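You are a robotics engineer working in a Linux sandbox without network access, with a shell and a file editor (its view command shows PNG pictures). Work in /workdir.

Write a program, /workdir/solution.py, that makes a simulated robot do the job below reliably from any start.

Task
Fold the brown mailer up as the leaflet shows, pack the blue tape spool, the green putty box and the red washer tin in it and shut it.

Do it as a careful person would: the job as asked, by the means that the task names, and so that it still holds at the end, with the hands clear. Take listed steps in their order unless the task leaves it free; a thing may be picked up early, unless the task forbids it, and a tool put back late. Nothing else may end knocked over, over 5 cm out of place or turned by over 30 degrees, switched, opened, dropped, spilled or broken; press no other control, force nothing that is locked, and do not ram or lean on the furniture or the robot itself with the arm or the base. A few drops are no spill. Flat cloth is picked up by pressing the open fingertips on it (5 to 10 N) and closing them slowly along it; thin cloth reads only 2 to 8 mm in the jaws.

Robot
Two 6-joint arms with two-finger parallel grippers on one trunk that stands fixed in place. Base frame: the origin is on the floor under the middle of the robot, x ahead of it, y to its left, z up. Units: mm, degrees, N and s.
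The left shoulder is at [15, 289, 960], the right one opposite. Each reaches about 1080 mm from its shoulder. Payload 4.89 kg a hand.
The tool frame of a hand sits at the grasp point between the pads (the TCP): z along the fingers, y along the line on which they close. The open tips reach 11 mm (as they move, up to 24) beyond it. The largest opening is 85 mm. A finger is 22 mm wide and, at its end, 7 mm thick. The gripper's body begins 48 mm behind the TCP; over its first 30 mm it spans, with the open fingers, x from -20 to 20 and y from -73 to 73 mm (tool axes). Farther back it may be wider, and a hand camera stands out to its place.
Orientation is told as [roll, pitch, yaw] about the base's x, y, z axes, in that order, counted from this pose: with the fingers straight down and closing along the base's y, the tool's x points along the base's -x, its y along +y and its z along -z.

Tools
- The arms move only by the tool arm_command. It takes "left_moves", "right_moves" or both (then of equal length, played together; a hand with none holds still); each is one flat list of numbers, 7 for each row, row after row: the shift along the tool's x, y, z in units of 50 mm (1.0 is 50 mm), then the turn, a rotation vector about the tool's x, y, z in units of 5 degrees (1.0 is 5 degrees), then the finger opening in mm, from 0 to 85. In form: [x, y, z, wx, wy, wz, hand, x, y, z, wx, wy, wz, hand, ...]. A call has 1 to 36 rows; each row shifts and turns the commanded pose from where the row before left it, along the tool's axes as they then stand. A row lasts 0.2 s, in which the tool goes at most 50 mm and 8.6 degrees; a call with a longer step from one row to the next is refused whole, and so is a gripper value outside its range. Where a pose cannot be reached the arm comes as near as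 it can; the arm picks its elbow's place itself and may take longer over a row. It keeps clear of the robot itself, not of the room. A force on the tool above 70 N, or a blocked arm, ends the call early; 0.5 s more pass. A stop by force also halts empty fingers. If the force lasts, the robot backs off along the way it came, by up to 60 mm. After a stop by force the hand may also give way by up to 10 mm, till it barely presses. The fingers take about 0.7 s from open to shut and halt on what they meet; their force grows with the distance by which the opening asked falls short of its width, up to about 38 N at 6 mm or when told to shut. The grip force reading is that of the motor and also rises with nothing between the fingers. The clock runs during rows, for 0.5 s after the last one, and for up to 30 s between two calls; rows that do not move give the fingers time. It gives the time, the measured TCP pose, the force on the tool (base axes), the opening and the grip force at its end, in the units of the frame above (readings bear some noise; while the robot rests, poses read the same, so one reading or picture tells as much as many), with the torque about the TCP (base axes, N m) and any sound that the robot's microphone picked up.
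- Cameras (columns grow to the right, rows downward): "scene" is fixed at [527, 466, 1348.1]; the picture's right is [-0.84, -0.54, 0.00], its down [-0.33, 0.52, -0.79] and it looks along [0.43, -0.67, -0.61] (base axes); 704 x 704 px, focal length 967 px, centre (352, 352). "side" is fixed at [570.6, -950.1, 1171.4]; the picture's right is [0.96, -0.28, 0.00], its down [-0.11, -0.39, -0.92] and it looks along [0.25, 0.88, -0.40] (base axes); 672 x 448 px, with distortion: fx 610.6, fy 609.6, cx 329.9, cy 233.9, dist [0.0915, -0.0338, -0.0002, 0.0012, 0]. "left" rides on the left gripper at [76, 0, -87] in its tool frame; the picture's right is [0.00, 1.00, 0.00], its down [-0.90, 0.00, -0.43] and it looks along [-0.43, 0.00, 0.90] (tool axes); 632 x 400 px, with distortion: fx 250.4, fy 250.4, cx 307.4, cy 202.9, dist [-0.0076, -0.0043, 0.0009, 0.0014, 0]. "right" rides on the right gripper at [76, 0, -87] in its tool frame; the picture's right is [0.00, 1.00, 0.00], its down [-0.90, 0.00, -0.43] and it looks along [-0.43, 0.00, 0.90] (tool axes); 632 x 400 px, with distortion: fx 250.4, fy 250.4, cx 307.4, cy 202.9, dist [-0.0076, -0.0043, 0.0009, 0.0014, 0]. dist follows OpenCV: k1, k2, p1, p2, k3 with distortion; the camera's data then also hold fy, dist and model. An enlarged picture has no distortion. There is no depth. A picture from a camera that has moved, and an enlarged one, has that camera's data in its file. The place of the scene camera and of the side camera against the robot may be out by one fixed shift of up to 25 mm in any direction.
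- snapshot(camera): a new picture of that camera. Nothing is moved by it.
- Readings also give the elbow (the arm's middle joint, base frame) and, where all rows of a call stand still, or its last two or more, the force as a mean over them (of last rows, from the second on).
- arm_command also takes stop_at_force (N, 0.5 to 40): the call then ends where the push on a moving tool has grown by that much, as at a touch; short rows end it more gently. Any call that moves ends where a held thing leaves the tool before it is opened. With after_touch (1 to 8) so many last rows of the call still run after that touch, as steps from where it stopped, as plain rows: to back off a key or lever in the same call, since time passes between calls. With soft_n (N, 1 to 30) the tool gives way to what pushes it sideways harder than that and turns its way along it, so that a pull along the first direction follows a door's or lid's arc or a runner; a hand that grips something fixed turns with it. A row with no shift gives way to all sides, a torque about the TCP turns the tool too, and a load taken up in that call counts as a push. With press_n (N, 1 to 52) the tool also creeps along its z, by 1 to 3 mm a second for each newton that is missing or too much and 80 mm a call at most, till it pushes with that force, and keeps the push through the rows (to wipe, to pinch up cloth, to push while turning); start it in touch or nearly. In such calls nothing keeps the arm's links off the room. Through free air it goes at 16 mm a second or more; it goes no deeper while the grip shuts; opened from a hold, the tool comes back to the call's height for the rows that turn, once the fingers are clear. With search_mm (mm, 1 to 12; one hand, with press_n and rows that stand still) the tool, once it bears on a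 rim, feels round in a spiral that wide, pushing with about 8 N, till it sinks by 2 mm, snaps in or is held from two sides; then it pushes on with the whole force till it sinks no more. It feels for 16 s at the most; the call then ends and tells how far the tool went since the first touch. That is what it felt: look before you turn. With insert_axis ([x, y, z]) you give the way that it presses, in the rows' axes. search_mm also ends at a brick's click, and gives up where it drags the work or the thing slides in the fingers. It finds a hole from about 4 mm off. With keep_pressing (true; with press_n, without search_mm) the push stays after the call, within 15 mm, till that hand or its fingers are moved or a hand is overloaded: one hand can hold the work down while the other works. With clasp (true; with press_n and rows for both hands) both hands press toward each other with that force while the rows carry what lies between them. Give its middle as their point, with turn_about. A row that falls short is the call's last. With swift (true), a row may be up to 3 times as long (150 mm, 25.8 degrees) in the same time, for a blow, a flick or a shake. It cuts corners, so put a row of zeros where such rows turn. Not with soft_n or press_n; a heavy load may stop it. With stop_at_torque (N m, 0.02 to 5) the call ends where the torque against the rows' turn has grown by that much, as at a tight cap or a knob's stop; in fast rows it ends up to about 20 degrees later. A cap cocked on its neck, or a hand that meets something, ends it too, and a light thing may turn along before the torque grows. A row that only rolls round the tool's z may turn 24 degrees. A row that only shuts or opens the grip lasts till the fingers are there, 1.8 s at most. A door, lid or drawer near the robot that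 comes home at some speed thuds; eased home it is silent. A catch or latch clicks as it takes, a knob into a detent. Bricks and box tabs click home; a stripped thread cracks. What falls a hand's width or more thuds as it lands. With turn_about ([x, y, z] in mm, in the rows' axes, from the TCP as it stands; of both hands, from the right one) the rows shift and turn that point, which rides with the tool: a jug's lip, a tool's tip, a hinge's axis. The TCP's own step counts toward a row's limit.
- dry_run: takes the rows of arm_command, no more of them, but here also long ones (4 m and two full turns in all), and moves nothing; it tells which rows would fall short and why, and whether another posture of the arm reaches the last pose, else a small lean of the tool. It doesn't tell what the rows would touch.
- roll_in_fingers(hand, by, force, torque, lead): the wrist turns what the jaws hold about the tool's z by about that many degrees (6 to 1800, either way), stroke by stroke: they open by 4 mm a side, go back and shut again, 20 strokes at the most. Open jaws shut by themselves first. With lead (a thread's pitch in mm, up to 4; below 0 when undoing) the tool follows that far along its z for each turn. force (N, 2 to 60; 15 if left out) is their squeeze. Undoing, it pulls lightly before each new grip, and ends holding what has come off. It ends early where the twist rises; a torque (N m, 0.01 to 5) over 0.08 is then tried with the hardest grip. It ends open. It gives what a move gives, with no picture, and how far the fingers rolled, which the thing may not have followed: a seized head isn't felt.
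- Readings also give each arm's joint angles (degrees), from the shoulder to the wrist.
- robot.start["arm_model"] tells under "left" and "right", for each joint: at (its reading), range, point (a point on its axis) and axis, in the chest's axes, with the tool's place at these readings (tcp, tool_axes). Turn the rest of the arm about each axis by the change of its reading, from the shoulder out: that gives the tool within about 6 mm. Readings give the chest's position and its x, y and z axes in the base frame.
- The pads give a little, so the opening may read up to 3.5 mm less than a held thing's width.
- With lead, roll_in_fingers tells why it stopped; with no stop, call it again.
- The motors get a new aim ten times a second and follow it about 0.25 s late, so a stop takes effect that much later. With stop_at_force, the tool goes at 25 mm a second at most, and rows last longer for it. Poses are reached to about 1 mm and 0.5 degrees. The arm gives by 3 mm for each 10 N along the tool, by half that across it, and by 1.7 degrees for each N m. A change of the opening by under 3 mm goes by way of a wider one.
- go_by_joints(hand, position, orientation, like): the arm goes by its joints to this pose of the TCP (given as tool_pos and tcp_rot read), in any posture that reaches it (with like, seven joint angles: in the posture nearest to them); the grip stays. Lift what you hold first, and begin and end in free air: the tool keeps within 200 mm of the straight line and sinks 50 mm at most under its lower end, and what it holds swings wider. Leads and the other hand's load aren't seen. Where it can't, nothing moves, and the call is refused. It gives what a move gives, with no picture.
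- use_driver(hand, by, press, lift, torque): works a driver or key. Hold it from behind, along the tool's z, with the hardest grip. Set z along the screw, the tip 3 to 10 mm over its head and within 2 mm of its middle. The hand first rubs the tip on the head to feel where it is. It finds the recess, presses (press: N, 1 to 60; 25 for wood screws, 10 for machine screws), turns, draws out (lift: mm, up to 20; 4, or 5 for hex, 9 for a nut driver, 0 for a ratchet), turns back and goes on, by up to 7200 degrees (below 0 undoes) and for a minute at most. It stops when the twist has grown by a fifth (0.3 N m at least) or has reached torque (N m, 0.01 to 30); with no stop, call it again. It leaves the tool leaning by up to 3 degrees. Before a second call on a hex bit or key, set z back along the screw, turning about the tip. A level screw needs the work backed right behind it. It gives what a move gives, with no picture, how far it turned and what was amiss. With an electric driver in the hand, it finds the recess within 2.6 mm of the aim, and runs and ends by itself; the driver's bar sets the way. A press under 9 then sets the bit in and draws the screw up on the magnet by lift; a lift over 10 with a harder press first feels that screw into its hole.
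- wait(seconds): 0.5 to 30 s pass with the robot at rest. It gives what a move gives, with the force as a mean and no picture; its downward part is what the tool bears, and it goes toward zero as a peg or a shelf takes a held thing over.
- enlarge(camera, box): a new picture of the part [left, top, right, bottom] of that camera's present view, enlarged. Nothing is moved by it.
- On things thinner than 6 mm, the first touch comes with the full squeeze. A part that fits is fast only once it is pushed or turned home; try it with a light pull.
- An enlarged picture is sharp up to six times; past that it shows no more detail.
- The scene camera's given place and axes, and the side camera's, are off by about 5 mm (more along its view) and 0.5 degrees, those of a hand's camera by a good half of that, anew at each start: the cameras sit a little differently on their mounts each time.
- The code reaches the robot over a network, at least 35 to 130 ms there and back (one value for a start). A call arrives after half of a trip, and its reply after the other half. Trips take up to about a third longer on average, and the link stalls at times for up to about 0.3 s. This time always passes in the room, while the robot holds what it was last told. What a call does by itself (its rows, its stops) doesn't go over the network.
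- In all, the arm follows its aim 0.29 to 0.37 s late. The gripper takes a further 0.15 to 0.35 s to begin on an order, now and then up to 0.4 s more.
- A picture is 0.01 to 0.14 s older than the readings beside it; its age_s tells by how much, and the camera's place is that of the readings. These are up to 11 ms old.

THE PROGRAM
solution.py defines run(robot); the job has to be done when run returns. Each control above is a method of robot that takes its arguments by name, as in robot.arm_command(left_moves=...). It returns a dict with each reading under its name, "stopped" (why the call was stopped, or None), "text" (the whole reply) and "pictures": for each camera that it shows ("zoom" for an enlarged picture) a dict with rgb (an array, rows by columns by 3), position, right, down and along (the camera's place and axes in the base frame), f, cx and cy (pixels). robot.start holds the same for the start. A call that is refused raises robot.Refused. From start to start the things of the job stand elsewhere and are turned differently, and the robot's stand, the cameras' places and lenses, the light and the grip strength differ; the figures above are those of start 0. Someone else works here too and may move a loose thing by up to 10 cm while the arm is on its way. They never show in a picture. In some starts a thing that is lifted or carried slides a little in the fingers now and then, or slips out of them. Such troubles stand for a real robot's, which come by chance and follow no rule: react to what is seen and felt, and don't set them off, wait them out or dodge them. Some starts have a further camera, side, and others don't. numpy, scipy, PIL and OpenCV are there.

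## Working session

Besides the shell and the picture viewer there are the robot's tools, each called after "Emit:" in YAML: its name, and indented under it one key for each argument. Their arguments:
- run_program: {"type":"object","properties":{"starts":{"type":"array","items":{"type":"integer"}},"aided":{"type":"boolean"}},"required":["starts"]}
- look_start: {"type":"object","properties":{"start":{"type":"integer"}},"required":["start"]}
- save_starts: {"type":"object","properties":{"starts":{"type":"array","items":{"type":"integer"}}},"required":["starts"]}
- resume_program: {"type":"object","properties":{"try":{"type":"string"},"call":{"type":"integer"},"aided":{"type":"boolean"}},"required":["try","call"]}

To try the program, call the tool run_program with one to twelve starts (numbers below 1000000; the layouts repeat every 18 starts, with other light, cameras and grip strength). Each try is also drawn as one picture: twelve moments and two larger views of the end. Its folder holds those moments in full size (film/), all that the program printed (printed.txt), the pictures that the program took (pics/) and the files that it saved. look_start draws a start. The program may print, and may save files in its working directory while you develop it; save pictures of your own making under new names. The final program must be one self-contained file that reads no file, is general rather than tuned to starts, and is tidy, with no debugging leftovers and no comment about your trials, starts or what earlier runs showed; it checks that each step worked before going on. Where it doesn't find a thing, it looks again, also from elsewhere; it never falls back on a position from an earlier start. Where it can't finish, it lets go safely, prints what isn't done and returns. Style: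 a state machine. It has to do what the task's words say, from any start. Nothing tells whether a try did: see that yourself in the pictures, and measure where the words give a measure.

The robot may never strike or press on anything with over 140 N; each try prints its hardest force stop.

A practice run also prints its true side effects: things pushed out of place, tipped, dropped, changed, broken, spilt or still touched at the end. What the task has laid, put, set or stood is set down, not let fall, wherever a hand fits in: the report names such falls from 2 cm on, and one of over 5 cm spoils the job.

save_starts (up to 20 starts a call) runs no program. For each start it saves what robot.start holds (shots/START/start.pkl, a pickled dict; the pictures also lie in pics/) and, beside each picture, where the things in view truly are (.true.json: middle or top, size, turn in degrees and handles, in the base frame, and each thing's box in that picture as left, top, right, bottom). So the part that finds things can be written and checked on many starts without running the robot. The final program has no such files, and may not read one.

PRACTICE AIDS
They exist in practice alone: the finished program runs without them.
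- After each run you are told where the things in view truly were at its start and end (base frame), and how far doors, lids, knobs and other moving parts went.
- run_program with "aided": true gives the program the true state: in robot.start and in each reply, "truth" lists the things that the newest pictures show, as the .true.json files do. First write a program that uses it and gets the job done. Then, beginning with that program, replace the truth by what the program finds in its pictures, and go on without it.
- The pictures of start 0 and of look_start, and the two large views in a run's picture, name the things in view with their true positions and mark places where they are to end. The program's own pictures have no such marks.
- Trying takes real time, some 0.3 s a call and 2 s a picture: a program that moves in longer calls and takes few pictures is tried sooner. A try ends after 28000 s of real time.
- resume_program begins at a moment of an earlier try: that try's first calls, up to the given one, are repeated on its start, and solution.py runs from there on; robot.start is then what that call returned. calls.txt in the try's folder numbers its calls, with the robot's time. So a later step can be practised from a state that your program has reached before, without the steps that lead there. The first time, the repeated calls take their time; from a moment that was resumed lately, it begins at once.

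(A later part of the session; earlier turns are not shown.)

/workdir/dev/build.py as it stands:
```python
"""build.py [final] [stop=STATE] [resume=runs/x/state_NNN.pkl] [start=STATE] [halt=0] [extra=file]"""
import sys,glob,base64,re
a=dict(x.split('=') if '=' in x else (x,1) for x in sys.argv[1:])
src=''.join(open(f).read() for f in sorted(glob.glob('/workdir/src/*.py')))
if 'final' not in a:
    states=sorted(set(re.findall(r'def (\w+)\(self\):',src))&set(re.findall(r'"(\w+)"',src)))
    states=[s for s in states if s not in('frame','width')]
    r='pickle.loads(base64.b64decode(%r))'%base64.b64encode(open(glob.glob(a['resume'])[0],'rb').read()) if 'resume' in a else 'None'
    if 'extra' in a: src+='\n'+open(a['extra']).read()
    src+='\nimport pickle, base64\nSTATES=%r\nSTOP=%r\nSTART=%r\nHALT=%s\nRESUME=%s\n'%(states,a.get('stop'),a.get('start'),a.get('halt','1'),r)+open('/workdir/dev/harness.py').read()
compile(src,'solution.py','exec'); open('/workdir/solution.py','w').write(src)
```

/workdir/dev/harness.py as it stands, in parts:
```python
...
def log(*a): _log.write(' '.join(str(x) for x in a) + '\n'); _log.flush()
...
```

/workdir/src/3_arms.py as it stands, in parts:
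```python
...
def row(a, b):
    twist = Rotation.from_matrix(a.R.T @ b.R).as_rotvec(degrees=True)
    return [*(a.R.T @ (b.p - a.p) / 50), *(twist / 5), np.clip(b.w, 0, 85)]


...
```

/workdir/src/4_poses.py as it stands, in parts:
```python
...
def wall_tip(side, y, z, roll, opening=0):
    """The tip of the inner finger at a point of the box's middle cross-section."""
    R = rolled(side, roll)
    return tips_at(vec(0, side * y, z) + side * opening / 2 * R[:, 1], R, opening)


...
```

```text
truly, at the start (base frame, mm): brown mailer middle [718.0, -131.0, 721.0], turned -71.0 degrees; blue tape spool middle [885.0, 96.0, 728.0], turned 58.0 degrees; brown mailer inside top [722.0, -130.0, 723.0], turned -71.0 degrees; green putty box middle [876.0, -330.0, 729.0], turned -165.0 degrees; red washer tin middle [900.0, 181.0, 728.0], turned 166.0 degrees; brown mailer right front ear middle [678.0, -265.0, 721.0], turned to -0.0 degrees (shut 90.0, open 0.0); brown mailer right inner wall middle [778.0, -308.0, 721.0], turned to 0.0 degrees (shut 90.0, open 0.0); brown mailer right wall top middle [768.0, -277.0, 721.0], turned to 0.0 degrees (shut 90.0, open 0.0); brown mailer right outer wall middle [758.0, -247.0, 721.0], turned to -0.0 degrees (shut 90.0, open 0.0); brown mailer left inner wall middle [658.0, 46.0, 721.0], turned to 0.0 degrees (shut 90.0, open 0.0); brown mailer front wall middle [640.0, -158.0, 721.0], turned to 0.0 degrees (shut 90.0, open 0.0); brown mailer left wall top middle [668.0, 16.0, 721.0], turned to 0.0 degrees (shut 90.0, open 0.0); brown mailer right back ear middle [832.0, -212.0, 721.0], turned to 0.0 degrees (shut 90.0, open 0.0); brown mailer left front ear middle [604.0, -50.0, 721.0], turned to -0.0 degrees (shut 90.0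, open 0.0); brown mailer left outer wall middle [679.0, -15.0, 721.0], turned to -0.0 degrees (shut 90.0, open 0.0); yellow screen middle [737.0, 405.0, 741.0], turned -90.0 degrees
truly, at the end (base frame, mm): brown mailer middle [708.0, -161.0, 721.0], turned -90.0 degrees; blue tape spool middle [728.0, -118.0, 731.0], turned 80.0 degrees; brown mailer inside top [712.0, -161.0, 723.0], turned -90.0 degrees; green putty box middle [702.0, -221.0, 732.0], turned -178.0 degrees; red washer tin middle [687.0, -165.0, 731.0], turned -177.0 degrees; brown mailer left wall top middle [708.0, -70.0, 780.0], turned to 83.4 degrees (shut 90.0, open 0.0); brown mailer right wall top middle [708.0, -251.0, 780.0], turned to 82.4 degrees (shut 90.0, open 0.0); brown mailer left outer wall middle [708.0, -67.0, 751.0], turned to 89.5 degrees (shut 90.0, open 0.0); brown mailer right outer wall middle [708.0, -254.0, 751.0], turned to 89.6 degrees (shut 90.0, open 0.0); brown mailer left lid wing middle [708.0, -79.0, 756.0], turned to 91.0 degrees (shut 90.0, open 0.0); brown mailer left front ear middle [674.0, -71.0, 752.0], turned to 89.8 degrees (shut 90.0, open 0.0); brown mailer right front ear middle [674.0, -251.0, 752.0], turned to 89.7 degrees (shut 90.0, open 0.0); brown mailer left inner wall middle [708.0, -74.0, 752.0], turned to 95.8 degrees (shut 90.0, open 0.0); brown mailer right lid wing middle [708.0, -241.0, 756.0], turned to 95.2 degrees (shut 90.0, open 0.0); brown mailer right inner wall middle [708.0, -247.0, 752.0], turned to 96.8 degrees (shut 90.0, open 0.0); brown mailer left back ear middle [737.0, -70.0, 749.0], turned to 89.5 degrees (shut 90.0, open 0.0)
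truly, parts that move: brown mailer right front ear turns from 90 (shut) to 0 (open) degrees: -0 at the start, -0 to 144.3 on the way, 89.7 at the end; brown mailer right inner wall turns from 90 (shut) to 0 (open) degrees: 0 at the start, 0 to 110.4 on the way, 96.8 at the end; brown mailer right wall top turns from 90 (shut) to 0 (open) degrees: 0 at the start, -0.2 to 90.1 on the way, 82.4 at the end; brown mailer right outer wall turns from 90 (shut) to 0 (open) degrees: -0 at the start, -0 to 90.4 on the way, 89.6 at the end; brown mailer left inner wall turns from 90 (shut) to 0 (open) degrees: 0 at the start, 0 to 109 on the way, 95.8 at the end; brown mailer front wall turns from 90 (shut) to 0 (open) degrees: 0 at the start, -0.2 to 89.5 on the way, 83 at the end; brown mailer left wall top turns from 90 (shut) to 0 (open) degrees: 0 at the start, -0.2 to 99.2 on the way, 83.4 at the end; brown mailer right back ear turns from 90 (shut) to 0 (open) degrees: 0 at the start, -36.6 to 156.7 on the way, 89.5 at the end
The mailer is folded, packed and shut.

start 82: the program ran to its end; ended at 608 s after 305 calls; force stops 0; side effects: none; picture: runs/051_start82/film.png
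truly, at the start (base frame, mm): brown mailer middle [717.0, -97.0, 721.0], turned -91.0 degrees; blue tape spool middle [913.0, 82.0, 728.0], turned -70.0 degrees; brown mailer inside top [721.0, -97.0, 723.0], turned -91.0 degrees; green putty box middle [876.0, -390.0, 729.0], turned 166.0 degrees; red washer tin middle [888.0, 268.0, 728.0], turned 99.0 degrees; brown mailer right front ear middle [633.0, -209.0, 721.0], turned to -0.0 degrees (shut 90.0, open 0.0); brown mailer right inner wall middle [713.0, -283.0, 721.0], turned to 0.0 degrees (shut 90.0, open 0.0); yellow screen middle [787.0, 405.0, 741.0], turned -90.0 degrees; brown mailer right wall top middle [714.0, -251.0, 721.0], turned to 0.0 degrees (shut 90.0, open 0.0); brown mailer right outer wall middle [715.0, -219.0, 721.0], turned to -0.0 degrees (shut 90.0, open 0.0); yellow screen middle [845.0, 405.0, 741.0], turned -90.0 degrees; brown mailer left inner wall middle [721.0, 90.0, 721.0], turned to 0.0 degrees (shut 90.0, open 0.0); brown mailer front wall middle [634.0, -95.0, 721.0], turned to -0.0 degrees (shut 90.0, open 0.0); screen board middle [845.0, 405.0, 729.0], turned -90.0 degrees; brown mailer left wall top middle [720.0, 58.0, 721.0], turned to 0.0 degrees (shut 90.0, open 0.0); yellow screen middle [903.0, 405.0, 741.0], turned -90.0 degrees
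truly, at the end (base frame, mm): brown mailer middle [683.0, -166.0, 721.0], turned -89.0 degrees; blue tape spool middle [708.0, -123.0, 731.0], turned -51.0 degrees; brown mailer inside top [687.0, -166.0, 723.0], turned -89.0 degrees; green putty box middle [683.0, -222.0, 732.0], turned -176.0 degrees; red washer tin middle [663.0, -170.0, 731.0], turned 116.0 degrees; brown mailer right wall top middle [684.0, -256.0, 780.0], turned to 88.0 degrees (shut 90.0, open 0.0); brown mailer left wall top middle [682.0, -75.0, 780.0], turned to 82.8 degrees (shut 90.0, open 0.0); brown mailer right outer wall middle [684.0, -259.0, 751.0], turned to 89.5 degrees (shut 90.0, open 0.0); brown mailer left outer wall middle [682.0, -72.0, 751.0], turned to 89.6 degrees (shut 90.0, open 0.0); brown mailer right lid wing middle [685.0, -247.0, 756.0], turned to 92.3 degrees (shut 90.0, open 0.0); brown mailer right front ear middle [651.0, -256.0, 752.0], turned to 89.4 degrees (shut 90.0, open 0.0); brown mailer right inner wall middle [684.0, -252.0, 751.0], turned to 91.3 degrees (shut 90.0, open 0.0); brown mailer left lid wing middle [683.0, -85.0, 756.0], turned to 94.4 degrees (shut 90.0, open 0.0); brown mailer left front ear middle [649.0, -76.0, 752.0], turned to 89.4 degrees (shut 90.0, open 0.0); brown mailer left inner wall middle [683.0, -79.0, 752.0], turned to 96.4 degrees (shut 90.0, open 0.0); brown mailer right back ear middle [714.0, -255.0, 749.0], turned to 89.5 degrees (shut 90.0, open 0.0)
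truly, parts that move: brown mailer right front ear turns from 90 (shut) to 0 (open) degrees: -0 at the start, -0 to 144.9 on the way, 89.4 at the end; brown mailer right inner wall turns from 90 (shut) to 0 (open) degrees: 0 at the start, 0 to 101 on the way, 91.3 at the end; brown mailer right wall top turns from 90 (shut) to 0 (open) degrees: 0 at the start, -0.2 to 95.3 on the way, 88 at the end; brown mailer right outer wall turns from 90 (shut) to 0 (open) degrees: -0 at the start, -0 to 90.4 on the way, 89.5 at the end; brown mailer left inner wall turns from 90 (shut) to 0 (open) degrees: 0 at the start, 0 to 109.3 on the way, 96.4 at the end; brown mailer front wall turns from 90 (shut) to 0 (open) degrees: -0 at the start, -0 to 89.4 on the way, 83.4 at the end; brown mailer left wall top turns from 90 (shut) to 0 (open) degrees: 0 at the start, -0.2 to 99.4 on the way, 82.8 at the end; brown mailer right back ear turns from 90 (shut) to 0 (open) degrees: 0 at the start, -35.7 to 155.1 on the way, 89.5 at the end
The mailer is folded, packed and shut.

start 83: the program ran to its end; ended at 689 s after 331 calls; force stops 0; side effects: none; picture: runs/051_start83/film.png
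truly, at the start (base frame, mm): brown mailer middle [754.0, -132.0, 721.0], turned -90.0 degrees; blue tape spool middle [941.0, 178.0, 728.0], turned -83.0 degrees; brown mailer inside top [758.0, -132.0, 723.0], turned -90.0 degrees; green putty box middle [895.0, -365.0, 729.0], turned -50.0 degrees; red washer tin middle [926.0, 70.0, 728.0], turned 70.0 degrees; brown mailer left front ear middle [673.0, -18.0, 721.0], turned to -0.0 degrees (shut 90.0, open 0.0); brown mailer right inner wall middle [752.0, -319.0, 721.0], turned to 0.0 degrees (shut 90.0, open 0.0); brown mailer right wall top middle [752.0, -287.0, 721.0], turned to 0.0 degrees (shut 90.0, open 0.0); brown mailer left inner wall middle [755.0, 55.0, 721.0], turned to 0.0 degrees (shut 90.0, open 0.0); brown mailer right front ear middle [671.0, -245.0, 721.0], turned to -0.0 degrees (shut 90.0, open 0.0); brown mailer right outer wall middle [753.0, -255.0, 721.0], turned to -0.0 degrees (shut 90.0, open 0.0); brown mailer left wall top middle [755.0, 23.0, 721.0], turned to 0.0 degrees (shut 90.0, open 0.0); brown mailer left outer wall middle [754.0, -10.0, 721.0], turned to -0.0 degrees (shut 90.0, open 0.0); brown mailer right back ear middle [834.0, -246.0, 721.0], turned to 0.0 degrees (shut 90.0, open 0.0); brown mailer front wall middle [671.0, -131.0, 721.0], turned to 0.0 degrees (shut 90.0, open 0.0); brown mailer left back ear middle [836.0, -19.0, 721.0], turned to 0.0 degrees (shut 90.0, open 0.0)
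truly, at the end (base frame, mm): brown mailer middle [674.0, -164.0, 721.0], turned -91.0 degrees; blue tape spool middle [697.0, -119.0, 731.0], turned -70.0 degrees; brown mailer inside top [678.0, -164.0, 723.0], turned -91.0 degrees; green putty box middle [673.0, -220.0, 732.0], turned -1.0 degrees; red washer tin middle [652.0, -163.0, 731.0], turned 92.0 degrees; brown mailer right wall top middle [673.0, -254.0, 780.0], turned to 84.9 degrees (shut 90.0, open 0.0); brown mailer left wall top middle [675.0, -73.0, 780.0], turned to 84.6 degrees (shut 90.0, open 0.0); brown mailer right lid wing middle [672.0, -246.0, 759.0], turned to 88.9 degrees (shut 90.0, open 0.0); brown mailer right outer wall middle [673.0, -257.0, 751.0], turned to 89.5 degrees (shut 90.0, open 0.0); brown mailer left lid wing middle [675.0, -82.0, 759.0], turned to 92.3 degrees (shut 90.0, open 0.0); brown mailer left outer wall middle [675.0, -70.0, 751.0], turned to 89.5 degrees (shut 90.0, open 0.0); brown mailer right front ear middle [639.0, -253.0, 752.0], turned to 89.7 degrees (shut 90.0, open 0.0); brown mailer right inner wall middle [673.0, -250.0, 752.0], turned to 94.4 degrees (shut 90.0, open 0.0); brown mailer left front ear middle [642.0, -73.0, 752.0], turned to 89.5 degrees (shut 90.0, open 0.0); brown mailer left inner wall middle [675.0, -77.0, 752.0], turned to 94.7 degrees (shut 90.0, open 0.0); brown mailer right back ear middle [702.0, -254.0, 749.0], turned to 89.5 degrees (shut 90.0, open 0.0)
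truly, parts that move: brown mailer left front ear turns from 90 (shut) to 0 (open) degrees: -0 at the start, -0 to 152.8 on the way, 89.5 at the end; brown mailer right inner wall turns from 90 (shut) to 0 (open) degrees: 0 at the start, 0 to 109.9 on the way, 94.4 at the end; brown mailer right wall top turns from 90 (shut) to 0 (open) degrees: 0 at the start, -0.1 to 90.9 on the way, 84.9 at the end; brown mailer left inner wall turns from 90 (shut) to 0 (open) degrees: 0 at the start, 0 to 110.5 on the way, 94.7 at the end; brown mailer right front ear turns from 90 (shut) to 0 (open) degrees: -0 at the start, -0 to 157.4 on the way, 89.7 at the end; brown mailer right outer wall turns from 90 (shut) to 0 (open) degrees: -0 at the start, -0 to 90.4 on the way, 89.5 at the end; brown mailer left wall top turns from 90 (shut) to 0 (open) degrees: 0 at the start, -0.1 to 98.9 on the way, 84.6 at the end; brown mailer left outer wall turns from 90 (shut) to 0 (open) degrees: -0 at the start, -0 to 90.3 on the way, 89.5 at the end
The mailer is folded, packed and shut.

start 87: the program ran to its end; ended at 668 s after 344 calls; force stops 0; side effects: none; picture: runs/051_start87/film.png
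truly, at the start (base frame, mm): brown mailer middle [754.0, -179.0, 721.0], turned -80.0 degrees; blue tape spool middle [725.0, 163.0, 728.0], turned 71.0 degrees; brown mailer inside top [757.0, -178.0, 723.0], turned -80.0 degrees; green putty box middle [976.0, -333.0, 729.0], turned -50.0 degrees; red washer tin middle [1024.0, 135.0, 728.0], turned -70.0 degrees; brown mailer right front ear middle [693.0, -305.0, 721.0], turned to -0.0 degrees (shut 90.0, open 0.0); brown mailer right inner wall middle [787.0, -362.0, 721.0], turned to 0.0 degrees (shut 90.0, open 0.0); brown mailer right wall top middle [781.0, -331.0, 721.0], turned to 0.0 degrees (shut 90.0, open 0.0); brown mailer right outer wall middle [775.0, -299.0, 721.0], turned to -0.0 degrees (shut 90.0, open 0.0); brown mailer front wall middle [672.0, -193.0, 721.0], turned to 0.0 degrees (shut 90.0, open 0.0); brown mailer right back ear middle [854.0, -276.0, 721.0], turned to 0.0 degrees (shut 90.0, open 0.0); brown mailer back wall middle [835.0, -164.0, 721.0], turned to -0.0 degrees (shut 90.0, open 0.0); brown mailer right lid wing middle [934.0, -251.0, 721.0], turned to 0.0 degrees (shut 90.0, open 0.0); brown mailer left front ear middle [653.0, -81.0, 721.0], turned to -0.0 degrees (shut 90.0, open 0.0); brown mailer left inner wall middle [721.0, 5.0, 721.0], turned to 0.0 degrees (shut 90.0, open 0.0); brown mailer left outer wall middle [732.0, -58.0, 721.0], turned to -0.0 degrees (shut 90.0, open 0.0)
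truly, at the end (base frame, mm): brown mailer middle [679.0, -168.0, 721.0], turned -89.0 degrees; blue tape spool middle [702.0, -126.0, 731.0], turned 93.0 degrees; brown mailer inside top [683.0, -168.0, 723.0], turned -89.0 degrees; green putty box middle [679.0, -195.0, 732.0], turned 1.0 degrees; red washer tin middle [690.0, -189.0, 749.0], turned -51.0 degrees; brown mailer right wall top middle [680.0, -258.0, 780.0], turned to 86.0 degrees (shut 90.0, open 0.0); brown mailer left wall top middle [678.0, -77.0, 780.0], turned to 84.6 degrees (shut 90.0, open 0.0); brown mailer right outer wall middle [680.0, -261.0, 751.0], turned to 89.5 degrees (shut 90.0, open 0.0); brown mailer right lid wing middle [680.0, -249.0, 756.0], turned to 91.2 degrees (shut 90.0, open 0.0); brown mailer right front ear middle [646.0, -258.0, 752.0], turned to 89.6 degrees (shut 90.0, open 0.0); brown mailer left outer wall middle [678.0, -74.0, 751.0], turned to 89.5 degrees (shut 90.0, open 0.0); brown mailer right inner wall middle [679.0, -254.0, 752.0], turned to 93.3 degrees (shut 90.0, open 0.0); brown mailer left lid wing middle [679.0, -85.0, 756.0], turned to 88.9 degrees (shut 90.0, open 0.0); brown mailer left front ear middle [644.0, -78.0, 752.0], turned to 89.4 degrees (shut 90.0, open 0.0); brown mailer left inner wall middle [678.0, -81.0, 752.0], turned to 94.7 degrees (shut 90.0, open 0.0); brown mailer right back ear middle [709.0, -257.0, 749.0], turned to 89.5 degrees (shut 90.0, open 0.0)
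truly, parts that move: brown mailer right front ear turns from 90 (shut) to 0 (open) degrees: -0 at the start, -0 to 149.9 on the way, 89.6 at the end; brown mailer right inner wall turns from 90 (shut) to 0 (open) degrees: 0 at the start, 0 to 103.4 on the way, 93.3 at the end; brown mailer right wall top turns from 90 (shut) to 0 (open) degrees: 0 at the start, -0.1 to 90.7 on the way, 86 at the end; brown mailer right outer wall turns from 90 (shut) to 0 (open) degrees: -0 at the start, -0 to 90.4 on the way, 89.5 at the end; brown mailer front wall turns from 90 (shut) to 0 (open) degrees: 0 at the start, 0 to 89.1 on the way, 83.3 at the end; brown mailer right back ear turns from 90 (shut) to 0 (open) degrees: 0 at the start, -35 to 149.8 on the way, 89.5 at the end; brown mailer back wall turns from 90 (shut) to 0 (open) degrees: -0 at the start, -0.4 to 150.7 on the way, 91.3 at the end; brown mailer right lid wing turns from 90 (shut) to 0 (open) degrees: 0 at the start, 0 to 154.7 on the way, 91.2 at the end
The mailer is folded, packed and shut.
```

```bash
cd /workdir; sed -n '/== slide_back/,/== recover/p' runs/051_start74/log.txt | cut -c1-150 | grep -n "" | sed -n '1,3p;28,64p'; grep -h "rfe=\|lfe=" runs/051_start{60,66,73,76}/log.txt | grep -o "[lr]fe=.*be=[-0-9.]*" | tr '\n' ' '; for s in 60 66 68 71 73 76 77 80 82 83 87; do tail -1 runs/051_start$s/log.txt | cut -c1-110; done
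```

```text
1:== slide_back call 72 t 151.7 T 605,-173,721 y-1 t0 bw84 fw88 lbe-22 rbe-17
2:  . 73 l[635,-120,773] F[-2,0,4] w2.8 g17 T 689,-165,721 y0 t0 bw84 fw89 lbe-22 rbe-17
3:== right_ears call 73 t 154.2 T 689,-165,721 y0 t0 bw84 fw89 lbe-22 rbe-17
28:  . 100 l[666,-88,760] F[1,0,0] w0.0 g18 T 691,-165,722 y0 t0 bw84 fw89 lbe-22 lfe149
29:  . 101 l[666,-88,760] F[0,0,0] w0.0 g18 r[637,-208,771] F[-1,-1,1] w2.9 g18 T 691,-165,722 y0 t0 bw84 fw89 lbe-22 lfe149
30:  . 102 l[661,1,832] F[1,1,-1] w0.0 g17 T 691,-164,722 y0 t0 bw84 fw89 lbe-22
31:  . 103 l[720,-83,751] F[-1,1,0] w0.0 g18 T 692,-165,722 y0 t0 bw82 fw88 lbe150
32:  . 104 l[720,-83,751] F[0,0,1] w0.0 g17 r[637,-208,771] F[0,-1,1] w2.6 g18 T 692,-165,722 y0 t0 bw82 fw88 lbe150
33:  . 105 l[722,31,807] F[0,0,0] w0.0 g18 T 692,-165,722 y0 t0 bw82 fw89
34:  . 106 l[766,51,959] F[-1,0,1] w85.0 T 691,-164,722 y0 t0 bw82 fw89
35:  . 108 l[678,50,963] F[0,1,-1] w85.0 T 691,-164,722 y0 t0 bw82 fw89
36: fit 109 ll q0.75 x=692.2 y=-165.2 yaw=0.4 back=81.6 lid=1.2 lfe=75.0 lbe=78.2 err [ 1.2 -1.2  0.4]
37:== left_wall call 109 t 246.0 T 691,-164,722 y0 t0 bw82 fw89
38:  . 110 l[807,-63,842] F[1,0,0] w0.1 g16 T 691,-165,722 y0 t0 bw82 fw89
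39:  . 111 l[777,-64,843] F[1,-1,1] w0.1 g16 T 691,-164,722 y0 t0 bw90 fw89
40:  . 112 l[786,46,845] F[0,1,0] w0.1 g16 T 691,-164,722 y0 t0 bw89 fw89
41:  . 113 l[692,104,751] F[-1,1,0] w0.1 g15 T 692,-165,722 y0 t0 bw88 fw88
42:  . 114 r[638,-221,780] F[-1,0,1] w3.2 g17 T 692,-169,739 y1 t11 bw88 fw88 row10
43:  . 115 l[691,50,751] F[0,0,1] w0.1 g16 T 693,-169,739 y1 t11 bw88 fw88 row10
44:  . 116 l[692,52,756] F[-1,1,-1] w0.1 g16 r[638,-210,772] F[1,1,2] w3.0 g18 T 692,-166,722 y0 t1 bw87 fw88 liw6 low13 lwt7
45:  . 117 l[694,-49,836] F[0,0,0] w0.1 g16 T 692,-167,722 y0 t1 bw87 fw88 liw5 low83 lwt6
46:  . 118 l[694,-81,779] F[0,0,3] w46.8 T 693,-167,722 y0 t0 bw87 fw88 liw17 lwt99
47:  . 119 l[693,-82,771] F[2,-2,3] w39.8 T 692,-166,722 y0 t0 bw87 fw88 liw38 lwt99
48:  . 120 l[693,-83,765] F[1,-2,1] w36.7 T 692,-166,722 y0 t0 bw87 fw88 liw51 lwt99
49:  . 121 l[693,-81,762] F[0,-2,4] w30.1 T 692,-166,722 y0 t0 bw87 fw88 liw59 lwt99
50:  . 122 l[694,-81,762] F[-1,-6,5] w28.0 T 693,-165,722 y0 t0 bw87 fw88 liw60 lwt99
51:  . 123 l[692,-79,762] F[-2,-9,4] w23.6 T 692,-163,722 y1 t0 bw87 fw88 liw65 lwt96
52:  . 124 l[692,-77,763] F[-1,1,2] w21.0 T 692,-162,722 y1 t0 bw87 fw88 liw77 ! stopped in row 1 (left hand): the held thing left the tool; the comman
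53:  . 125 l[692,-77,763] F[1,0,2] w21.0 g11 T 692,-162,722 y1 t0 bw87 fw88 liw77
54:  . 126 l[692,-76,764] F[2,1,1] w19.0 g17 T 692,-162,722 y1 t0 bw87 fw89 liw84 lwt83
55:  . 127 l[692,-76,764] F[2,1,0] w19.0 g18 T 692,-162,722 y1 t0 bw87 fw89 liw85 lwt82
56:  . 128 l[692,-76,764] F[3,2,1] w18.8 g17 r[638,-207,771] F[-2,-1,-1] w3.1 g17 T 692,-162,722 y1 t0 bw87 fw89 liw86 lwt82
57:  . 129 l[691,-77,753] F[0,-3,2] w21.3 T 693,-161,722 y1 t0 bw87 fw88 lwt81
58:  . 130 l[691,-80,818] F[0,-1,0] w0.0 g18 T 692,-162,722 y1 t0 bw87 fw88 liw51 low44 lwt60
59:  . 131 l[690,-80,806] F[-6,1,20] w0.0 g12 T 693,-162,722 y1 t0 bw87 fw88 liw62 low40 lwt62
60:  . 132 l[691,-78,821] F[0,1,0] w0.0 g17 T 693,-162,722 y1 t1 bw87 fw88 liw50 low42 lwt58
61:  . 133 l[690,-84,780] F[1,2,3] w53.4 T 693,-165,722 y0 t0 bw86 fw88 lbe127 lfe132 liw47 low54 lwt72
62:  . 134 l[691,-85,771] F[1,4,5] w48.9 T 693,-165,722 y0 t0 bw86 fw88 lbe124 lfe128 liw48 low55 lwt70
63:  . 135 l[692,-85,767] F[1,4,4] w51.3 T 693,-164,722 y0 t0 bw86 fw88 lbe124 lfe126 liw49 low55 lwt70
64:  . 136 l[692,-83,762] F[1,0,5] w56.3 T 693,-164,722 y0 t0 bw85 fw88 lbe101 lfe96 liw49 low52 lwt70
rfe=-0.2 rbe=-17.7 rfe=69.9 rbe=81.8 lfe=0.2 lbe=-22.1 lfe=75.8 lbe=78.9 rfe=-0.4 rbe=-16.2 rfe=70.0 rbe=80.2 lfe=0.4 lbe=-21.3 lfe=76.9 lbe=78.9 rfe=0.0 rbe=-16.2 rfe=73.8 rbe=83.8 lfe=0.2 lbe=-20.8 lfe=84.2 lbe=54.4 lfe=79.2 lbe=75.8 lfe=79.5 lbe=76.0 rfe=0.1 rbe=-16.9 rfe=66.9 rbe=79.0 lfe=0.1 lbe=-22.4 lfe=68.3 lbe=82.3 == end 305 622.0 T 671,-159,721 y0 t0 bw91 fw84 l91 tf88 edge 570.0 table 719.708696284493 mounts [ 1.6 -1.5 -
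== end 312 634.8 T 681,-167,721 y0 t0 bw91 fw83 liw95 lwt84 l91 tf88 edge 570.1 table 719.808696284493 mounts 
== end 393 779.0 T 680,-168,721 y0 t0 bw91 fw84 l91 tf88 edge 569.9 table 719.708696284493 mounts [-1.3  0.4  
== end 364 720.1 T 677,-166,721 y-1 t0 bw91 fw83 l91 riw95 rwt84 tf88 edge 519.9 table 719.708696284493 mounts
== end 337 639.1 T 684,-167,721 y0 t0 bw91 fw84 l90 tf89 edge 620.0 table 719.608696284493 mounts [-0.1 -1.6  
== end 350 674.1 T 693,-167,721 y-1 t0 bw91 fw83 liw96 lwt84 l91 rwt86 tf89 edge 620.1 table 719.708696284493 
== end 335 655.2 T 686,-166,721 y0 t0 bw91 fw83 liw95 lwt84 l91 riw97 rwt82 tf88 edge 620.1 table 719.80869628
== end 348 699.7 T 708,-161,721 y0 t0 bw91 fw83 liw96 lwt83 l91 riw97 rlw95 rwt82 tf88 edge 569.9 table 719.70
== end 305 607.7 T 683,-166,721 y1 t0 bw91 fw83 liw96 llw94 lwt83 l91 tf88 edge 620.1 table 719.908696284493 m
== end 331 688.8 T 674,-164,721 y-1 t0 bw91 fw83 liw95 lwt85 l88 riw94 rwt85 tf90 edge 619.9 table 719.8086962
== end 344 667.5 T 679,-168,721 y1 t0 bw91 fw83 liw95 lwt85 l91 rwt86 tf88 edge 619.9 table 719.708696284493 m
```

```bash
cd /workdir; for r in 051_start68 050_start43 050_start56; do sed -n '/== left_wall/,/== right_wall/p' runs/$r/log.txt | cut -c1-130 | sed -n '10,24p' | sed 's/! stopped in row.*held thing.*/! left/'; echo; done
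```

```text
  . 185 l[690,-84,780] F[-1,0,2] w47.0 T 692,-165,721 y0 t0 bw88 fw89 liw11 lwt99
  . 186 l[690,-85,772] F[1,0,2] w40.5 T 692,-164,721 y1 t0 bw88 fw89 liw30 lwt100
  . 187 l[689,-87,768] F[-1,-2,3] w36.8 T 692,-164,721 y1 t0 bw88 fw89 liw42 lwt99
  . 188 l[690,-84,762] F[0,-2,1] w30.0 T 692,-164,721 y1 t0 bw88 fw89 liw53 lwt99
  . 189 l[690,-82,761] F[1,-1,2] w26.4 T 692,-164,721 y1 t0 bw88 fw89 liw58 lwt99
  . 190 l[689,-80,761] F[0,-3,1] w24.1 T 691,-164,721 y1 t0 bw88 fw89 liw62 lwt98
  . 191 l[689,-79,763] F[0,-3,-1] w22.3 g11 T 692,-163,722 y1 t0 bw88 fw89 liw72
  . 192 l[690,-77,764] F[-1,-2,0] w17.3 g12 T 692,-163,722 y1 t1 bw88 fw89 lwt77
  . 193 l[690,-76,764] F[0,2,0] w13.6 g16 T 692,-165,722 y1 t0 bw88 fw89 liw103 lwt71
  . 194 l[690,-76,764] F[0,2,-1] w13.1 g15 r[638,-212,771] F[0,-2,2] w3.2 g15 T 692,-165,722 y1 t0 bw88 fw89 liw104 lwt71
  . 195 l[690,-77,755] F[1,1,0] w18.0 T 692,-165,722 y1 t0 bw88 fw89 liw104 lwt70
  . 196 l[690,-79,819] F[1,0,0] w0.0 g16 T 692,-164,722 y1 t0 bw88 fw89 liw104 lwt71
  . 197 l[690,-79,805] F[-4,1,16] w0.0 g16 T 691,-164,721 y1 t0 bw88 fw89 liw103 lwt71
  . 198 l[690,-80,824] F[0,1,0] w0.0 g16 T 691,-164,722 y1 t0 bw88 fw89 liw104 lwt71
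  . 199 l[689,-85,779] F[0,1,1] w46.2 T 691,-164,722 y1 t0 bw88 fw89 liw103 lwt71

  . 107 l[692,-85,778] F[0,0,3] w47.3 T 693,-169,722 y0 t0 bw88 fw88 liw16 lwt99
  . 108 l[692,-87,770] F[0,-1,3] w40.8 T 693,-169,722 y0 t0 bw88 fw89 liw36 lwt99
  . 109 l[691,-87,766] F[-1,-3,1] w37.6 T 693,-168,722 y0 t0 bw88 fw88 liw47 lwt99
  . 110 l[691,-85,761] F[0,-3,2] w30.2 T 693,-168,722 y0 t0 bw88 fw88 liw58 lwt99
  . 111 l[692,-83,759] F[-1,-4,3] w27.2 T 693,-167,722 y0 t0 bw88 fw88 liw61 lwt98
  . 112 l[691,-82,760] F[-2,-6,2] w24.1 T 693,-166,722 y1 t0 bw88 fw88 liw63 lwt97
  . 113 l[691,-80,762] F[-1,-5,1] w19.5 g8 T 693,-166,722 y1 t0 bw88 fw88 liw84 lwt83
  . 114 l[692,-78,763] F[-1,-5,0] w13.7 T 693,-166,722 y1 t0 bw88 fw88 liw103 lwt71
  . 115 l[692,-78,763] F[0,0,0] w10.5 g12 T 693,-168,722 y0 t0 bw88 fw88 liw109 lwt69
  . 116 l[692,-78,763] F[0,1,0] w9.4 g9 r[638,-213,773] F[-1,0,0] w2.9 g17 T 692,-168,722 y0 t0 bw88 fw88 liw109 lwt71
  . 117 l[692,-78,753] F[0,0,-1] w18.4 T 693,-168,722 y0 t0 bw88 fw89 liw99 lwt80 ! heard: click, click
  . 118 l[692,-80,819] F[0,1,0] w0.1 g16 T 693,-168,722 y0 t0 bw88 fw88 liw99 lwt80
  . 119 l[692,-81,805] F[-3,0,16] w0.1 g12 T 693,-168,722 y0 t0 bw88 fw89
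  . 120 l[692,-79,823] F[0,0,0] w0.1 g16 T 693,-168,722 y0 t0 bw88 fw88
  . 121 l[684,48,960] F[0,0,0] w85.3 T 693,-168,722 y0 t0 bw88 fw88

  . 106 l[693,-83,781] F[-1,1,4] w47.1 T 693,-168,721 y0 t0 bw87 fw89 liw14 lwt99
  . 107 l[694,-85,772] F[0,-1,3] w40.2 T 693,-168,721 y0 t0 bw87 fw89 liw36 lwt99
  . 108 l[692,-86,767] F[0,-2,0] w36.5 T 693,-167,721 y0 t0 bw87 fw89 liw47 lwt99
  . 109 l[693,-83,762] F[0,-1,2] w31.0 T 693,-167,721 y0 t0 bw87 fw89 liw58 lwt99
  . 110 l[693,-83,761] F[0,-5,4] w26.9 T 693,-167,721 y0 t0 bw87 fw89 liw61 lwt98
  . 111 l[692,-81,762] F[-2,-8,1] w23.9 T 693,-165,722 y0 t0 bw87 fw89 liw63 lwt98
  . 112 l[692,-79,764] F[-1,-6,1] w21.1 g10 T 693,-164,722 y0 t0 bw87 fw89 liw78
  . 113 l[693,-78,765] F[-1,-6,0] w16.2 g13 T 693,-165,722 y0 t0 bw87 fw89 liw95 lwt76
  . 114 l[693,-77,764] F[-1,-2,1] w9.5 T 693,-167,721 y0 t0 bw87 fw89 liw109 lwt71
  . 115 l[693,-77,764] F[-1,-3,0] w9.5 r[639,-209,772] F[0,3,1] w3.1 g19 T 693,-167,721 y0 t0 bw87 fw89 liw109 lwt71
  . 116 l[693,-76,754] F[0,0,0] w18.3 T 693,-167,722 y0 t0 bw87 fw89 liw98 lwt82 ! heard: click, click
  . 117 l[693,-79,820] F[-1,0,0] w0.1 g18 T 693,-167,722 y0 t0 bw87 fw89 liw98 lwt82
  . 118 l[693,-80,805] F[-4,0,13] w0.1 g14 T 693,-167,721 y0 t0 bw87 fw89 liw96 lwt85
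  . 119 l[692,-78,823] F[1,-1,0] w0.1 g19 T 693,-168,722 y0 t0 bw87 fw89 liw94 lwt85
  . 120 l[682,49,961] F[0,0,-1] w85.2 T 693,-168,722 y0 t0 bw87 fw89 liw94 lwt85
```

```bash
cd /workdir; cat > dev/x_sq.py <<'E'
def inner_squeeze(side):
    return [wall_tip(side, *values) for values in (
        (58, 32, 8, 40), (62, 22, 0, 36), (68, 13, 0, 30), (72, 10, 0, 26),
        (77, 10, 0, 21), (81, 11, 0, 16), (85, 12, 0, 11), (87, 13, 0, 6))]
def inner_seat(side):
    return [wall_tip(side, y, z, 0, opening) for y, z, opening in (
        (87, 11, 6), (87, 9, 6), (87, 9, 6), (87, 9, 6), (85, 8, 10), (83, 7, 14), (81, 7, 18), (81, 7, 18))]
E
python3 dev/build.py resume=runs/051_start74/state_109.pkl stop=pack extra=dev/x_sq.py
cat > dev/sq.sh <<'E'
#!/bin/bash
d=$(ls -d /workdir/runs/* | tail -1); echo $d
grep -E "^(==|TROUBLE)|w[0-9.]+.*(liw|riw|click)" $d/log.txt | grep -v "w0\.[0-9].*low\|row1" | sed 's/! stopped in row.*held thing.*/! left/; s/ T [0-9]*,\(-[0-9]*\),[0-9]* / \1 /; s/ bw[0-9]* fw[0-9]*//' | cut -c1-120
E
chmod +x dev/sq.sh
```

```text
(no output)
```

Emit:
resume_program:
  try: "051_start74"
  call: 109
  aided: true

```text
start 74: the program ran to its end; ended at 339 s after 51 calls; force stops 0; side effects: none; picture: runs/052_start74/film.png
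truly, at the start (base frame, mm): brown mailer middle [761.0, -304.0, 721.0], turned -73.0 degrees; blue tape spool middle [881.0, 124.0, 728.0], turned 109.0 degrees; brown mailer inside top [765.0, -303.0, 723.0], turned -73.0 degrees; green putty box middle [912.0, -446.0, 729.0], turned -89.0 degrees; red washer tin middle [869.0, -60.0, 728.0], turned 1.0 degrees; brown mailer front wall middle [682.0, -327.0, 721.0], turned to 0.0 degrees (shut 90.0, open 0.0); brown mailer right front ear middle [715.0, -436.0, 721.0], turned to -0.0 degrees (shut 90.0, open 0.0); brown mailer left front ear middle [650.0, -218.0, 721.0], turned to -0.0 degrees (shut 90.0, open 0.0); brown mailer left inner wall middle [708.0, -125.0, 721.0], turned to 0.0 degrees (shut 90.0, open 0.0); brown mailer left wall top middle [717.0, -155.0, 721.0], turned to 0.0 degrees (shut 90.0, open 0.0); brown mailer right outer wall middle [796.0, -421.0, 721.0], turned to -0.0 degrees (shut 90.0, open 0.0); brown mailer left outer wall middle [726.0, -186.0, 721.0], turned to -0.0 degrees (shut 90.0, open 0.0); brown mailer right wall top middle [805.0, -452.0, 721.0], turned to 0.0 degrees (shut 90.0, open 0.0)
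truly, at the end (base frame, mm): brown mailer middle [691.0, -163.0, 721.0], turned -90.0 degrees; blue tape spool middle [881.0, 124.0, 728.0], turned 109.0 degrees; brown mailer inside top [695.0, -163.0, 723.0], turned -90.0 degrees; green putty box middle [912.0, -446.0, 729.0], turned -89.0 degrees; red washer tin middle [869.0, -60.0, 728.0], turned 1.0 degrees; brown mailer left wall top middle [690.0, -73.0, 780.0], turned to 86.6 degrees (shut 90.0, open 0.0); brown mailer left lid wing middle [750.0, -60.0, 832.0], turned to 0.1 degrees (shut 90.0, open 0.0); brown mailer left inner wall middle [690.0, -77.0, 751.0], turned to 92.6 degrees (shut 90.0, open 0.0); brown mailer left outer wall middle [690.0, -70.0, 751.0], turned to 89.5 degrees (shut 90.0, open 0.0); brown mailer left front ear middle [657.0, -73.0, 752.0], turned to 89.4 degrees (shut 90.0, open 0.0); brown mailer left back ear middle [722.0, -73.0, 751.0], turned to 89.4 degrees (shut 90.0, open 0.0); brown mailer lid middle [751.0, -163.0, 832.0], turned to 0.8 degrees (shut 90.0, open 0.0); brown mailer tuck flap middle [754.0, -163.0, 909.0], turned to -0.0 degrees (shut 90.0, open 0.0); brown mailer back wall middle [746.0, -163.0, 751.0], turned to 86.5 degrees (shut 90.0, open 0.0); brown mailer front wall middle [633.0, -164.0, 750.0], turned to 83.6 degrees (shut 90.0, open 0.0); brown mailer right lid wing middle [751.0, -266.0, 832.0], turned to 1.1 degrees (shut 90.0, open 0.0)
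truly, parts that move: brown mailer front wall turns from 90 (shut) to 0 (open) degrees: 0 at the start, -0.2 to 89.4 on the way, 83.6 at the end; brown mailer right front ear turns from 90 (shut) to 0 (open) degrees: -0 at the start, -0 to 150.1 on the way, 89.4 at the end; brown mailer left front ear turns from 90 (shut) to 0 (open) degrees: -0 at the start, -0 to 151 on the way, 89.4 at the end; brown mailer left inner wall turns from 90 (shut) to 0 (open) degrees: 0 at the start, 0 to 107.5 on the way, 92.6 at the end; brown mailer left wall top turns from 90 (shut) to 0 (open) degrees: 0 at the start, -0.2 to 99.3 on the way, 86.6 at the end; brown mailer right outer wall turns from 90 (shut) to 0 (open) degrees: -0 at the start, -0 to 90.4 on the way, 89.5 at the end; brown mailer left outer wall turns from 90 (shut) to 0 (open) degrees: -0 at the start, -0 to 90.4 on the way, 89.5 at the end; brown mailer right wall top turns from 90 (shut) to 0 (open) degrees: 0 at the start, -0.2 to 90.5 on the way, 86 at the end
```

```bash
cd /workdir; dev/sq.sh | head -50
```

```text
/workdir/runs/052_start74
== left_wall call 109 t 242.1 -163 y0 t0
  . 118 l[694,-80,779] F[-1,1,4] w47.1 -165 y0 t0 liw16 lwt99
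  . 119 l[694,-81,770] F[0,-1,2] w40.5 -164 y0 t0 liw38 lwt99
  . 120 l[693,-83,764] F[0,0,2] w36.8 -164 y0 t0 liw50 lwt99
  . 121 l[694,-81,757] F[0,-2,4] w30.3 -164 y0 t0 liw59 lwt99
  . 122 l[694,-80,757] F[-1,-8,8] w27.3 -163 y1 t0 liw60 lwt99
  . 123 l[694,-78,757] F[-1,-10,8] w23.8 -162 y1 t0 liw69
  . 124 l[693,-76,758] F[-1,-9,8] w21.1 g12 -162 y1 t0 liw81 lwt85
  . 125 l[693,-75,758] F[-1,-6,6] w17.4 g13 -162 y1 t0 liw95 lwt76
  . 126 l[694,-73,758] F[-2,-1,5] w9.4 g8 -163 y1 t0 liw108 lwt73
  . 127 l[694,-73,758] F[0,-1,5] w9.4 g8 r[639,-209,770] F[1,2,-1] w3.2 g17 -164 y1 t0 liw107 lwt73
  . 128 l[694,-73,751] F[1,0,0] w18.1 -164 y1 t0 liw98 lwt81 ! heard: click, click
  . 129 l[693,-76,819] F[-1,0,0] w0.1 g18 -164 y1 t0 liw98 lwt81
  . 130 l[693,-76,805] F[-3,0,16] w0.1 g12 -164 y1 t0 liw94
== right_wall call 133 t 287.7 -164 y0 t1
  . 143 r[695,-278,837] F[0,0,0] w0.0 g18 -163 y0 t1 riw7 row83 rwt8
  . 144 r[694,-246,779] F[1,-1,3] w46.7 -163 y1 t1 riw26
  . 145 r[694,-244,771] F[1,0,3] w39.7 -163 y1 t1 riw44
  . 146 r[693,-242,763] F[-2,2,1] w36.4 -163 y1 t1 riw56
  . 147 r[693,-246,756] F[0,0,1] w30.9 -163 y1 t1 riw68
  . 148 r[693,-248,753] F[0,3,-1] w27.2 -164 y1 t1 riw73
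  . 149 r[694,-249,753] F[0,6,2] w23.3 -165 y1 t1 riw79 rwt86
  . 150 r[694,-251,755] F[0,4,1] w18.3 -164 y1 t0 riw95 rwt76
  . 151 r[694,-253,755] F[0,1,0] w11.5 -163 y1 t0 riw108 rwt70
  . 152 r[694,-253,756] F[0,-2,-1] w9.6 -163 y1 t0 riw110 rwt70
  . 153 l[691,-73,770] F[-1,1,0] w9.7 g21 r[694,-253,756] F[0,-1,-1] w9.6 -163 y1 t0 riw110 rwt70
  . 154 r[694,-253,750] F[0,0,-1] w18.1 -163 y0 t1 riw106 rwt73
  . 155 r[694,-251,818] F[0,0,0] w0.0 g17 -163 y0 t1 riw106 rwt74
  . 156 r[694,-250,804] F[-6,1,20] w0.0 g17 -163 y0 t1 ! heard: click, click
== pack call 160 t 338.7 -163 y0 t0 rwt86
== end 160 338.7 -163 y0 t0 rwt86 edge 569.9 table 719.808696284493 mounts [-1.9  0.5  2.1  0.   0.   0.2  0.2 -0.1 -3.9
```

```bash
cd /workdir; cat > dev/x_sq.py <<'E'
def inner_squeeze(side):
    return [wall_tip(side, *values) for values in (
        (58, 32, 8, 40), (62, 20, 0, 36), (66, 9, 0, 32), (70, 11, 0, 28), (74, 14, 0, 24),
        (78, 16, 0, 20), (82, 18, 0, 15), (85, 18, 0, 11), (87, 18, 0, 6))]
def inner_seat(side):
    return [wall_tip(side, y, z, 0, opening) for y, z, opening in (
        (87, 14, 6), (87, 11, 6), (87, 11, 6), (87, 11, 6), (85, 10, 10), (83, 9, 14), (81, 8, 18), (81, 8, 18))]
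E
python3 dev/build.py resume=runs/051_start74/state_109.pkl stop=pack extra=dev/x_sq.py
```

```text
(no output)
```

Emit:
resume_program:
  try: "051_start74"
  call: 109
  aided: true

```text
start 74: the program ran to its end; ended at 345 s after 54 calls; force stops 0; side effects: none; picture: runs/053_start74/film.png
truly, at the start (base frame, mm): brown mailer middle [761.0, -304.0, 721.0], turned -73.0 degrees; blue tape spool middle [881.0, 124.0, 728.0], turned 109.0 degrees; brown mailer inside top [765.0, -303.0, 723.0], turned -73.0 degrees; green putty box middle [912.0, -446.0, 729.0], turned -89.0 degrees; red washer tin middle [869.0, -60.0, 728.0], turned 1.0 degrees; brown mailer front wall middle [682.0, -327.0, 721.0], turned to 0.0 degrees (shut 90.0, open 0.0); brown mailer right front ear middle [715.0, -436.0, 721.0], turned to -0.0 degrees (shut 90.0, open 0.0); brown mailer left front ear middle [650.0, -218.0, 721.0], turned to -0.0 degrees (shut 90.0, open 0.0); brown mailer left inner wall middle [708.0, -125.0, 721.0], turned to 0.0 degrees (shut 90.0, open 0.0); brown mailer left wall top middle [717.0, -155.0, 721.0], turned to 0.0 degrees (shut 90.0, open 0.0); brown mailer right outer wall middle [796.0, -421.0, 721.0], turned to -0.0 degrees (shut 90.0, open 0.0); brown mailer left outer wall middle [726.0, -186.0, 721.0], turned to -0.0 degrees (shut 90.0, open 0.0); brown mailer right wall top middle [805.0, -452.0, 721.0], turned to 0.0 degrees (shut 90.0, open 0.0)
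truly, at the end (base frame, mm): brown mailer middle [691.0, -162.0, 721.0], turned -89.0 degrees; blue tape spool middle [881.0, 124.0, 728.0], turned 109.0 degrees; brown mailer inside top [695.0, -161.0, 723.0], turned -89.0 degrees; green putty box middle [912.0, -446.0, 729.0], turned -89.0 degrees; red washer tin middle [869.0, -60.0, 728.0], turned 1.0 degrees; brown mailer left wall top middle [690.0, -71.0, 780.0], turned to 88.1 degrees (shut 90.0, open 0.0); brown mailer left lid wing middle [750.0, -58.0, 832.0], turned to 0.1 degrees (shut 90.0, open 0.0); brown mailer left inner wall middle [690.0, -75.0, 751.0], turned to 91.7 degrees (shut 90.0, open 0.0); brown mailer left outer wall middle [690.0, -68.0, 751.0], turned to 89.5 degrees (shut 90.0, open 0.0); brown mailer left back ear middle [722.0, -71.0, 751.0], turned to 89.4 degrees (shut 90.0, open 0.0); brown mailer left front ear middle [657.0, -72.0, 752.0], turned to 89.4 degrees (shut 90.0, open 0.0); brown mailer lid middle [751.0, -161.0, 832.0], turned to 0.8 degrees (shut 90.0, open 0.0); brown mailer tuck flap middle [755.0, -161.0, 909.0], turned to -0.0 degrees (shut 90.0, open 0.0); brown mailer back wall middle [747.0, -161.0, 751.0], turned to 86.5 degrees (shut 90.0, open 0.0); brown mailer front wall middle [634.0, -162.0, 750.0], turned to 83.8 degrees (shut 90.0, open 0.0); brown mailer right lid wing middle [752.0, -264.0, 832.0], turned to 1.1 degrees (shut 90.0, open 0.0)
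truly, parts that move: brown mailer front wall turns from 90 (shut) to 0 (open) degrees: 0 at the start, 0 to 89 on the way, 83.8 at the end; brown mailer right front ear turns from 90 (shut) to 0 (open) degrees: -0 at the start, -0 to 90 on the way, 89.4 at the end; brown mailer left front ear turns from 90 (shut) to 0 (open) degrees: -0 at the start, -0 to 90 on the way, 89.4 at the end; brown mailer left inner wall turns from 90 (shut) to 0 (open) degrees: 0 at the start, 0 to 107.9 on the way, 91.7 at the end; brown mailer left wall top turns from 90 (shut) to 0 (open) degrees: 0 at the start, -0.2 to 99.3 on the way, 88.1 at the end; brown mailer right outer wall turns from 90 (shut) to 0 (open) degrees: -0 at the start, -0 to 90.4 on the way, 89.5 at the end; brown mailer left outer wall turns from 90 (shut) to 0 (open) degrees: -0 at the start, -0 to 90.4 on the way, 89.5 at the end; brown mailer right wall top turns from 90 (shut) to 0 (open) degrees: 0 at the start, 0 to 91 on the way, 81.7 at the end
```

```bash
cd /workdir; dev/sq.sh | head -50
```

```text
/workdir/runs/053_start74
== left_wall call 109 t 242.1 -163 y0 t0
  . 118 l[694,-80,779] F[-2,0,3] w46.8 -165 y0 t1 liw16 lwt99
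  . 119 l[694,-81,770] F[1,-1,3] w40.4 -165 y0 t0 liw38 lwt99
  . 120 l[694,-82,762] F[-1,0,1] w36.9 -164 y0 t0 liw52 lwt99
  . 121 l[694,-81,753] F[-1,-2,3] w32.9 -164 y0 t0 liw60 lwt99
  . 122 l[693,-80,754] F[0,-5,1] w28.9 -163 y1 t0 liw63 lwt98
  . 123 l[692,-79,756] F[-2,-7,0] w26.6 -161 y1 t1 liw64 lwt96
  . 124 l[692,-77,758] F[-1,-6,-1] w22.3 -161 y1 t1 liw79
  . 127 l[692,-75,761] F[2,2,0] w16.1 g10 -161 y1 t2 liw99 lwt73
  . 128 l[692,-73,761] F[3,7,-1] w9.5 -163 y1 t1 liw108 lwt72
  . 129 l[692,-73,761] F[3,7,-1] w9.5 r[638,-210,772] F[-3,-6,1] w2.8 g17 -163 y1 t1 liw108 lwt72
  . 130 l[691,-76,752] F[-1,-1,-1] w18.3 -161 y1 t1 liw101 lwt78
  . 131 l[691,-78,818] F[0,0,0] w0.0 g16 -161 y1 t1 liw100 lwt79
  . 132 l[691,-79,804] F[-4,1,14] w0.0 g16 -162 y1 t1 ! heard: click, click
== right_wall call 135 t 291.4 -161 y1 t1
  . 145 r[694,-272,838] F[0,-2,1] w0.0 g18 -161 y0 t1 riw6 row86 rwt6
  . 146 r[694,-240,781] F[0,0,3] w46.9 -161 y1 t1 riw20
  . 147 r[694,-238,773] F[-1,-2,4] w42.1 -161 y1 t1 riw37
  . 148 r[694,-238,765] F[1,-2,5] w36.7 -161 y1 t1 riw52
  . 149 r[694,-239,754] F[0,-4,4] w33.7 -161 y1 t1 riw62
  . 150 r[694,-241,755] F[1,-3,1] w29.0 -161 y1 t1 riw68
  . 151 r[694,-243,757] F[1,-3,-1] w25.3 -161 y1 t1 riw71
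  . 152 r[694,-245,760] F[0,-2,-2] w23.3 -162 y1 t1 riw76
  . 154 r[695,-248,762] F[0,-3,-2] w15.7 g9 -161 y1 t1 riw100 rwt73
  . 155 r[695,-250,761] F[0,-5,-3] w10.0 -160 y1 t1 riw109 rwt70
  . 156 l[692,-70,768] F[0,6,2] w9.7 g22 r[695,-250,761] F[0,-7,-3] w10.0 -160 y1 t1 riw109 rwt71
  . 157 r[694,-247,754] F[0,-1,0] w17.9 -161 y1 t1 riw105 rwt74
  . 158 r[694,-246,820] F[0,1,0] w0.0 g17 -161 y1 t1 riw105 rwt74
  . 159 r[693,-244,804] F[-3,3,11] w0.0 g17 -161 y1 t1 riw98 rwt82 ! heard: click, click
  . 160 r[693,-245,825] F[0,-1,0] w0.0 g18 -161 y1 t1 riw98 rwt82
  . 161 r[686,-376,959] F[0,0,1] w84.5 -161 y1 t1 riw98 rwt82
  . 163 l[691,-73,837] F[0,0,0] w24.3 -162 y1 t0 riw98 rwt82
== pack call 163 t 345.1 -162 y1 t0 riw98 rwt82
== end 163 345.1 -162 y1 t0 riw98 rwt82 edge 569.9 table 719.808696284493 mounts [-1.9  0.5  2.1  0.   0.   0.2  0.2 -0.
```

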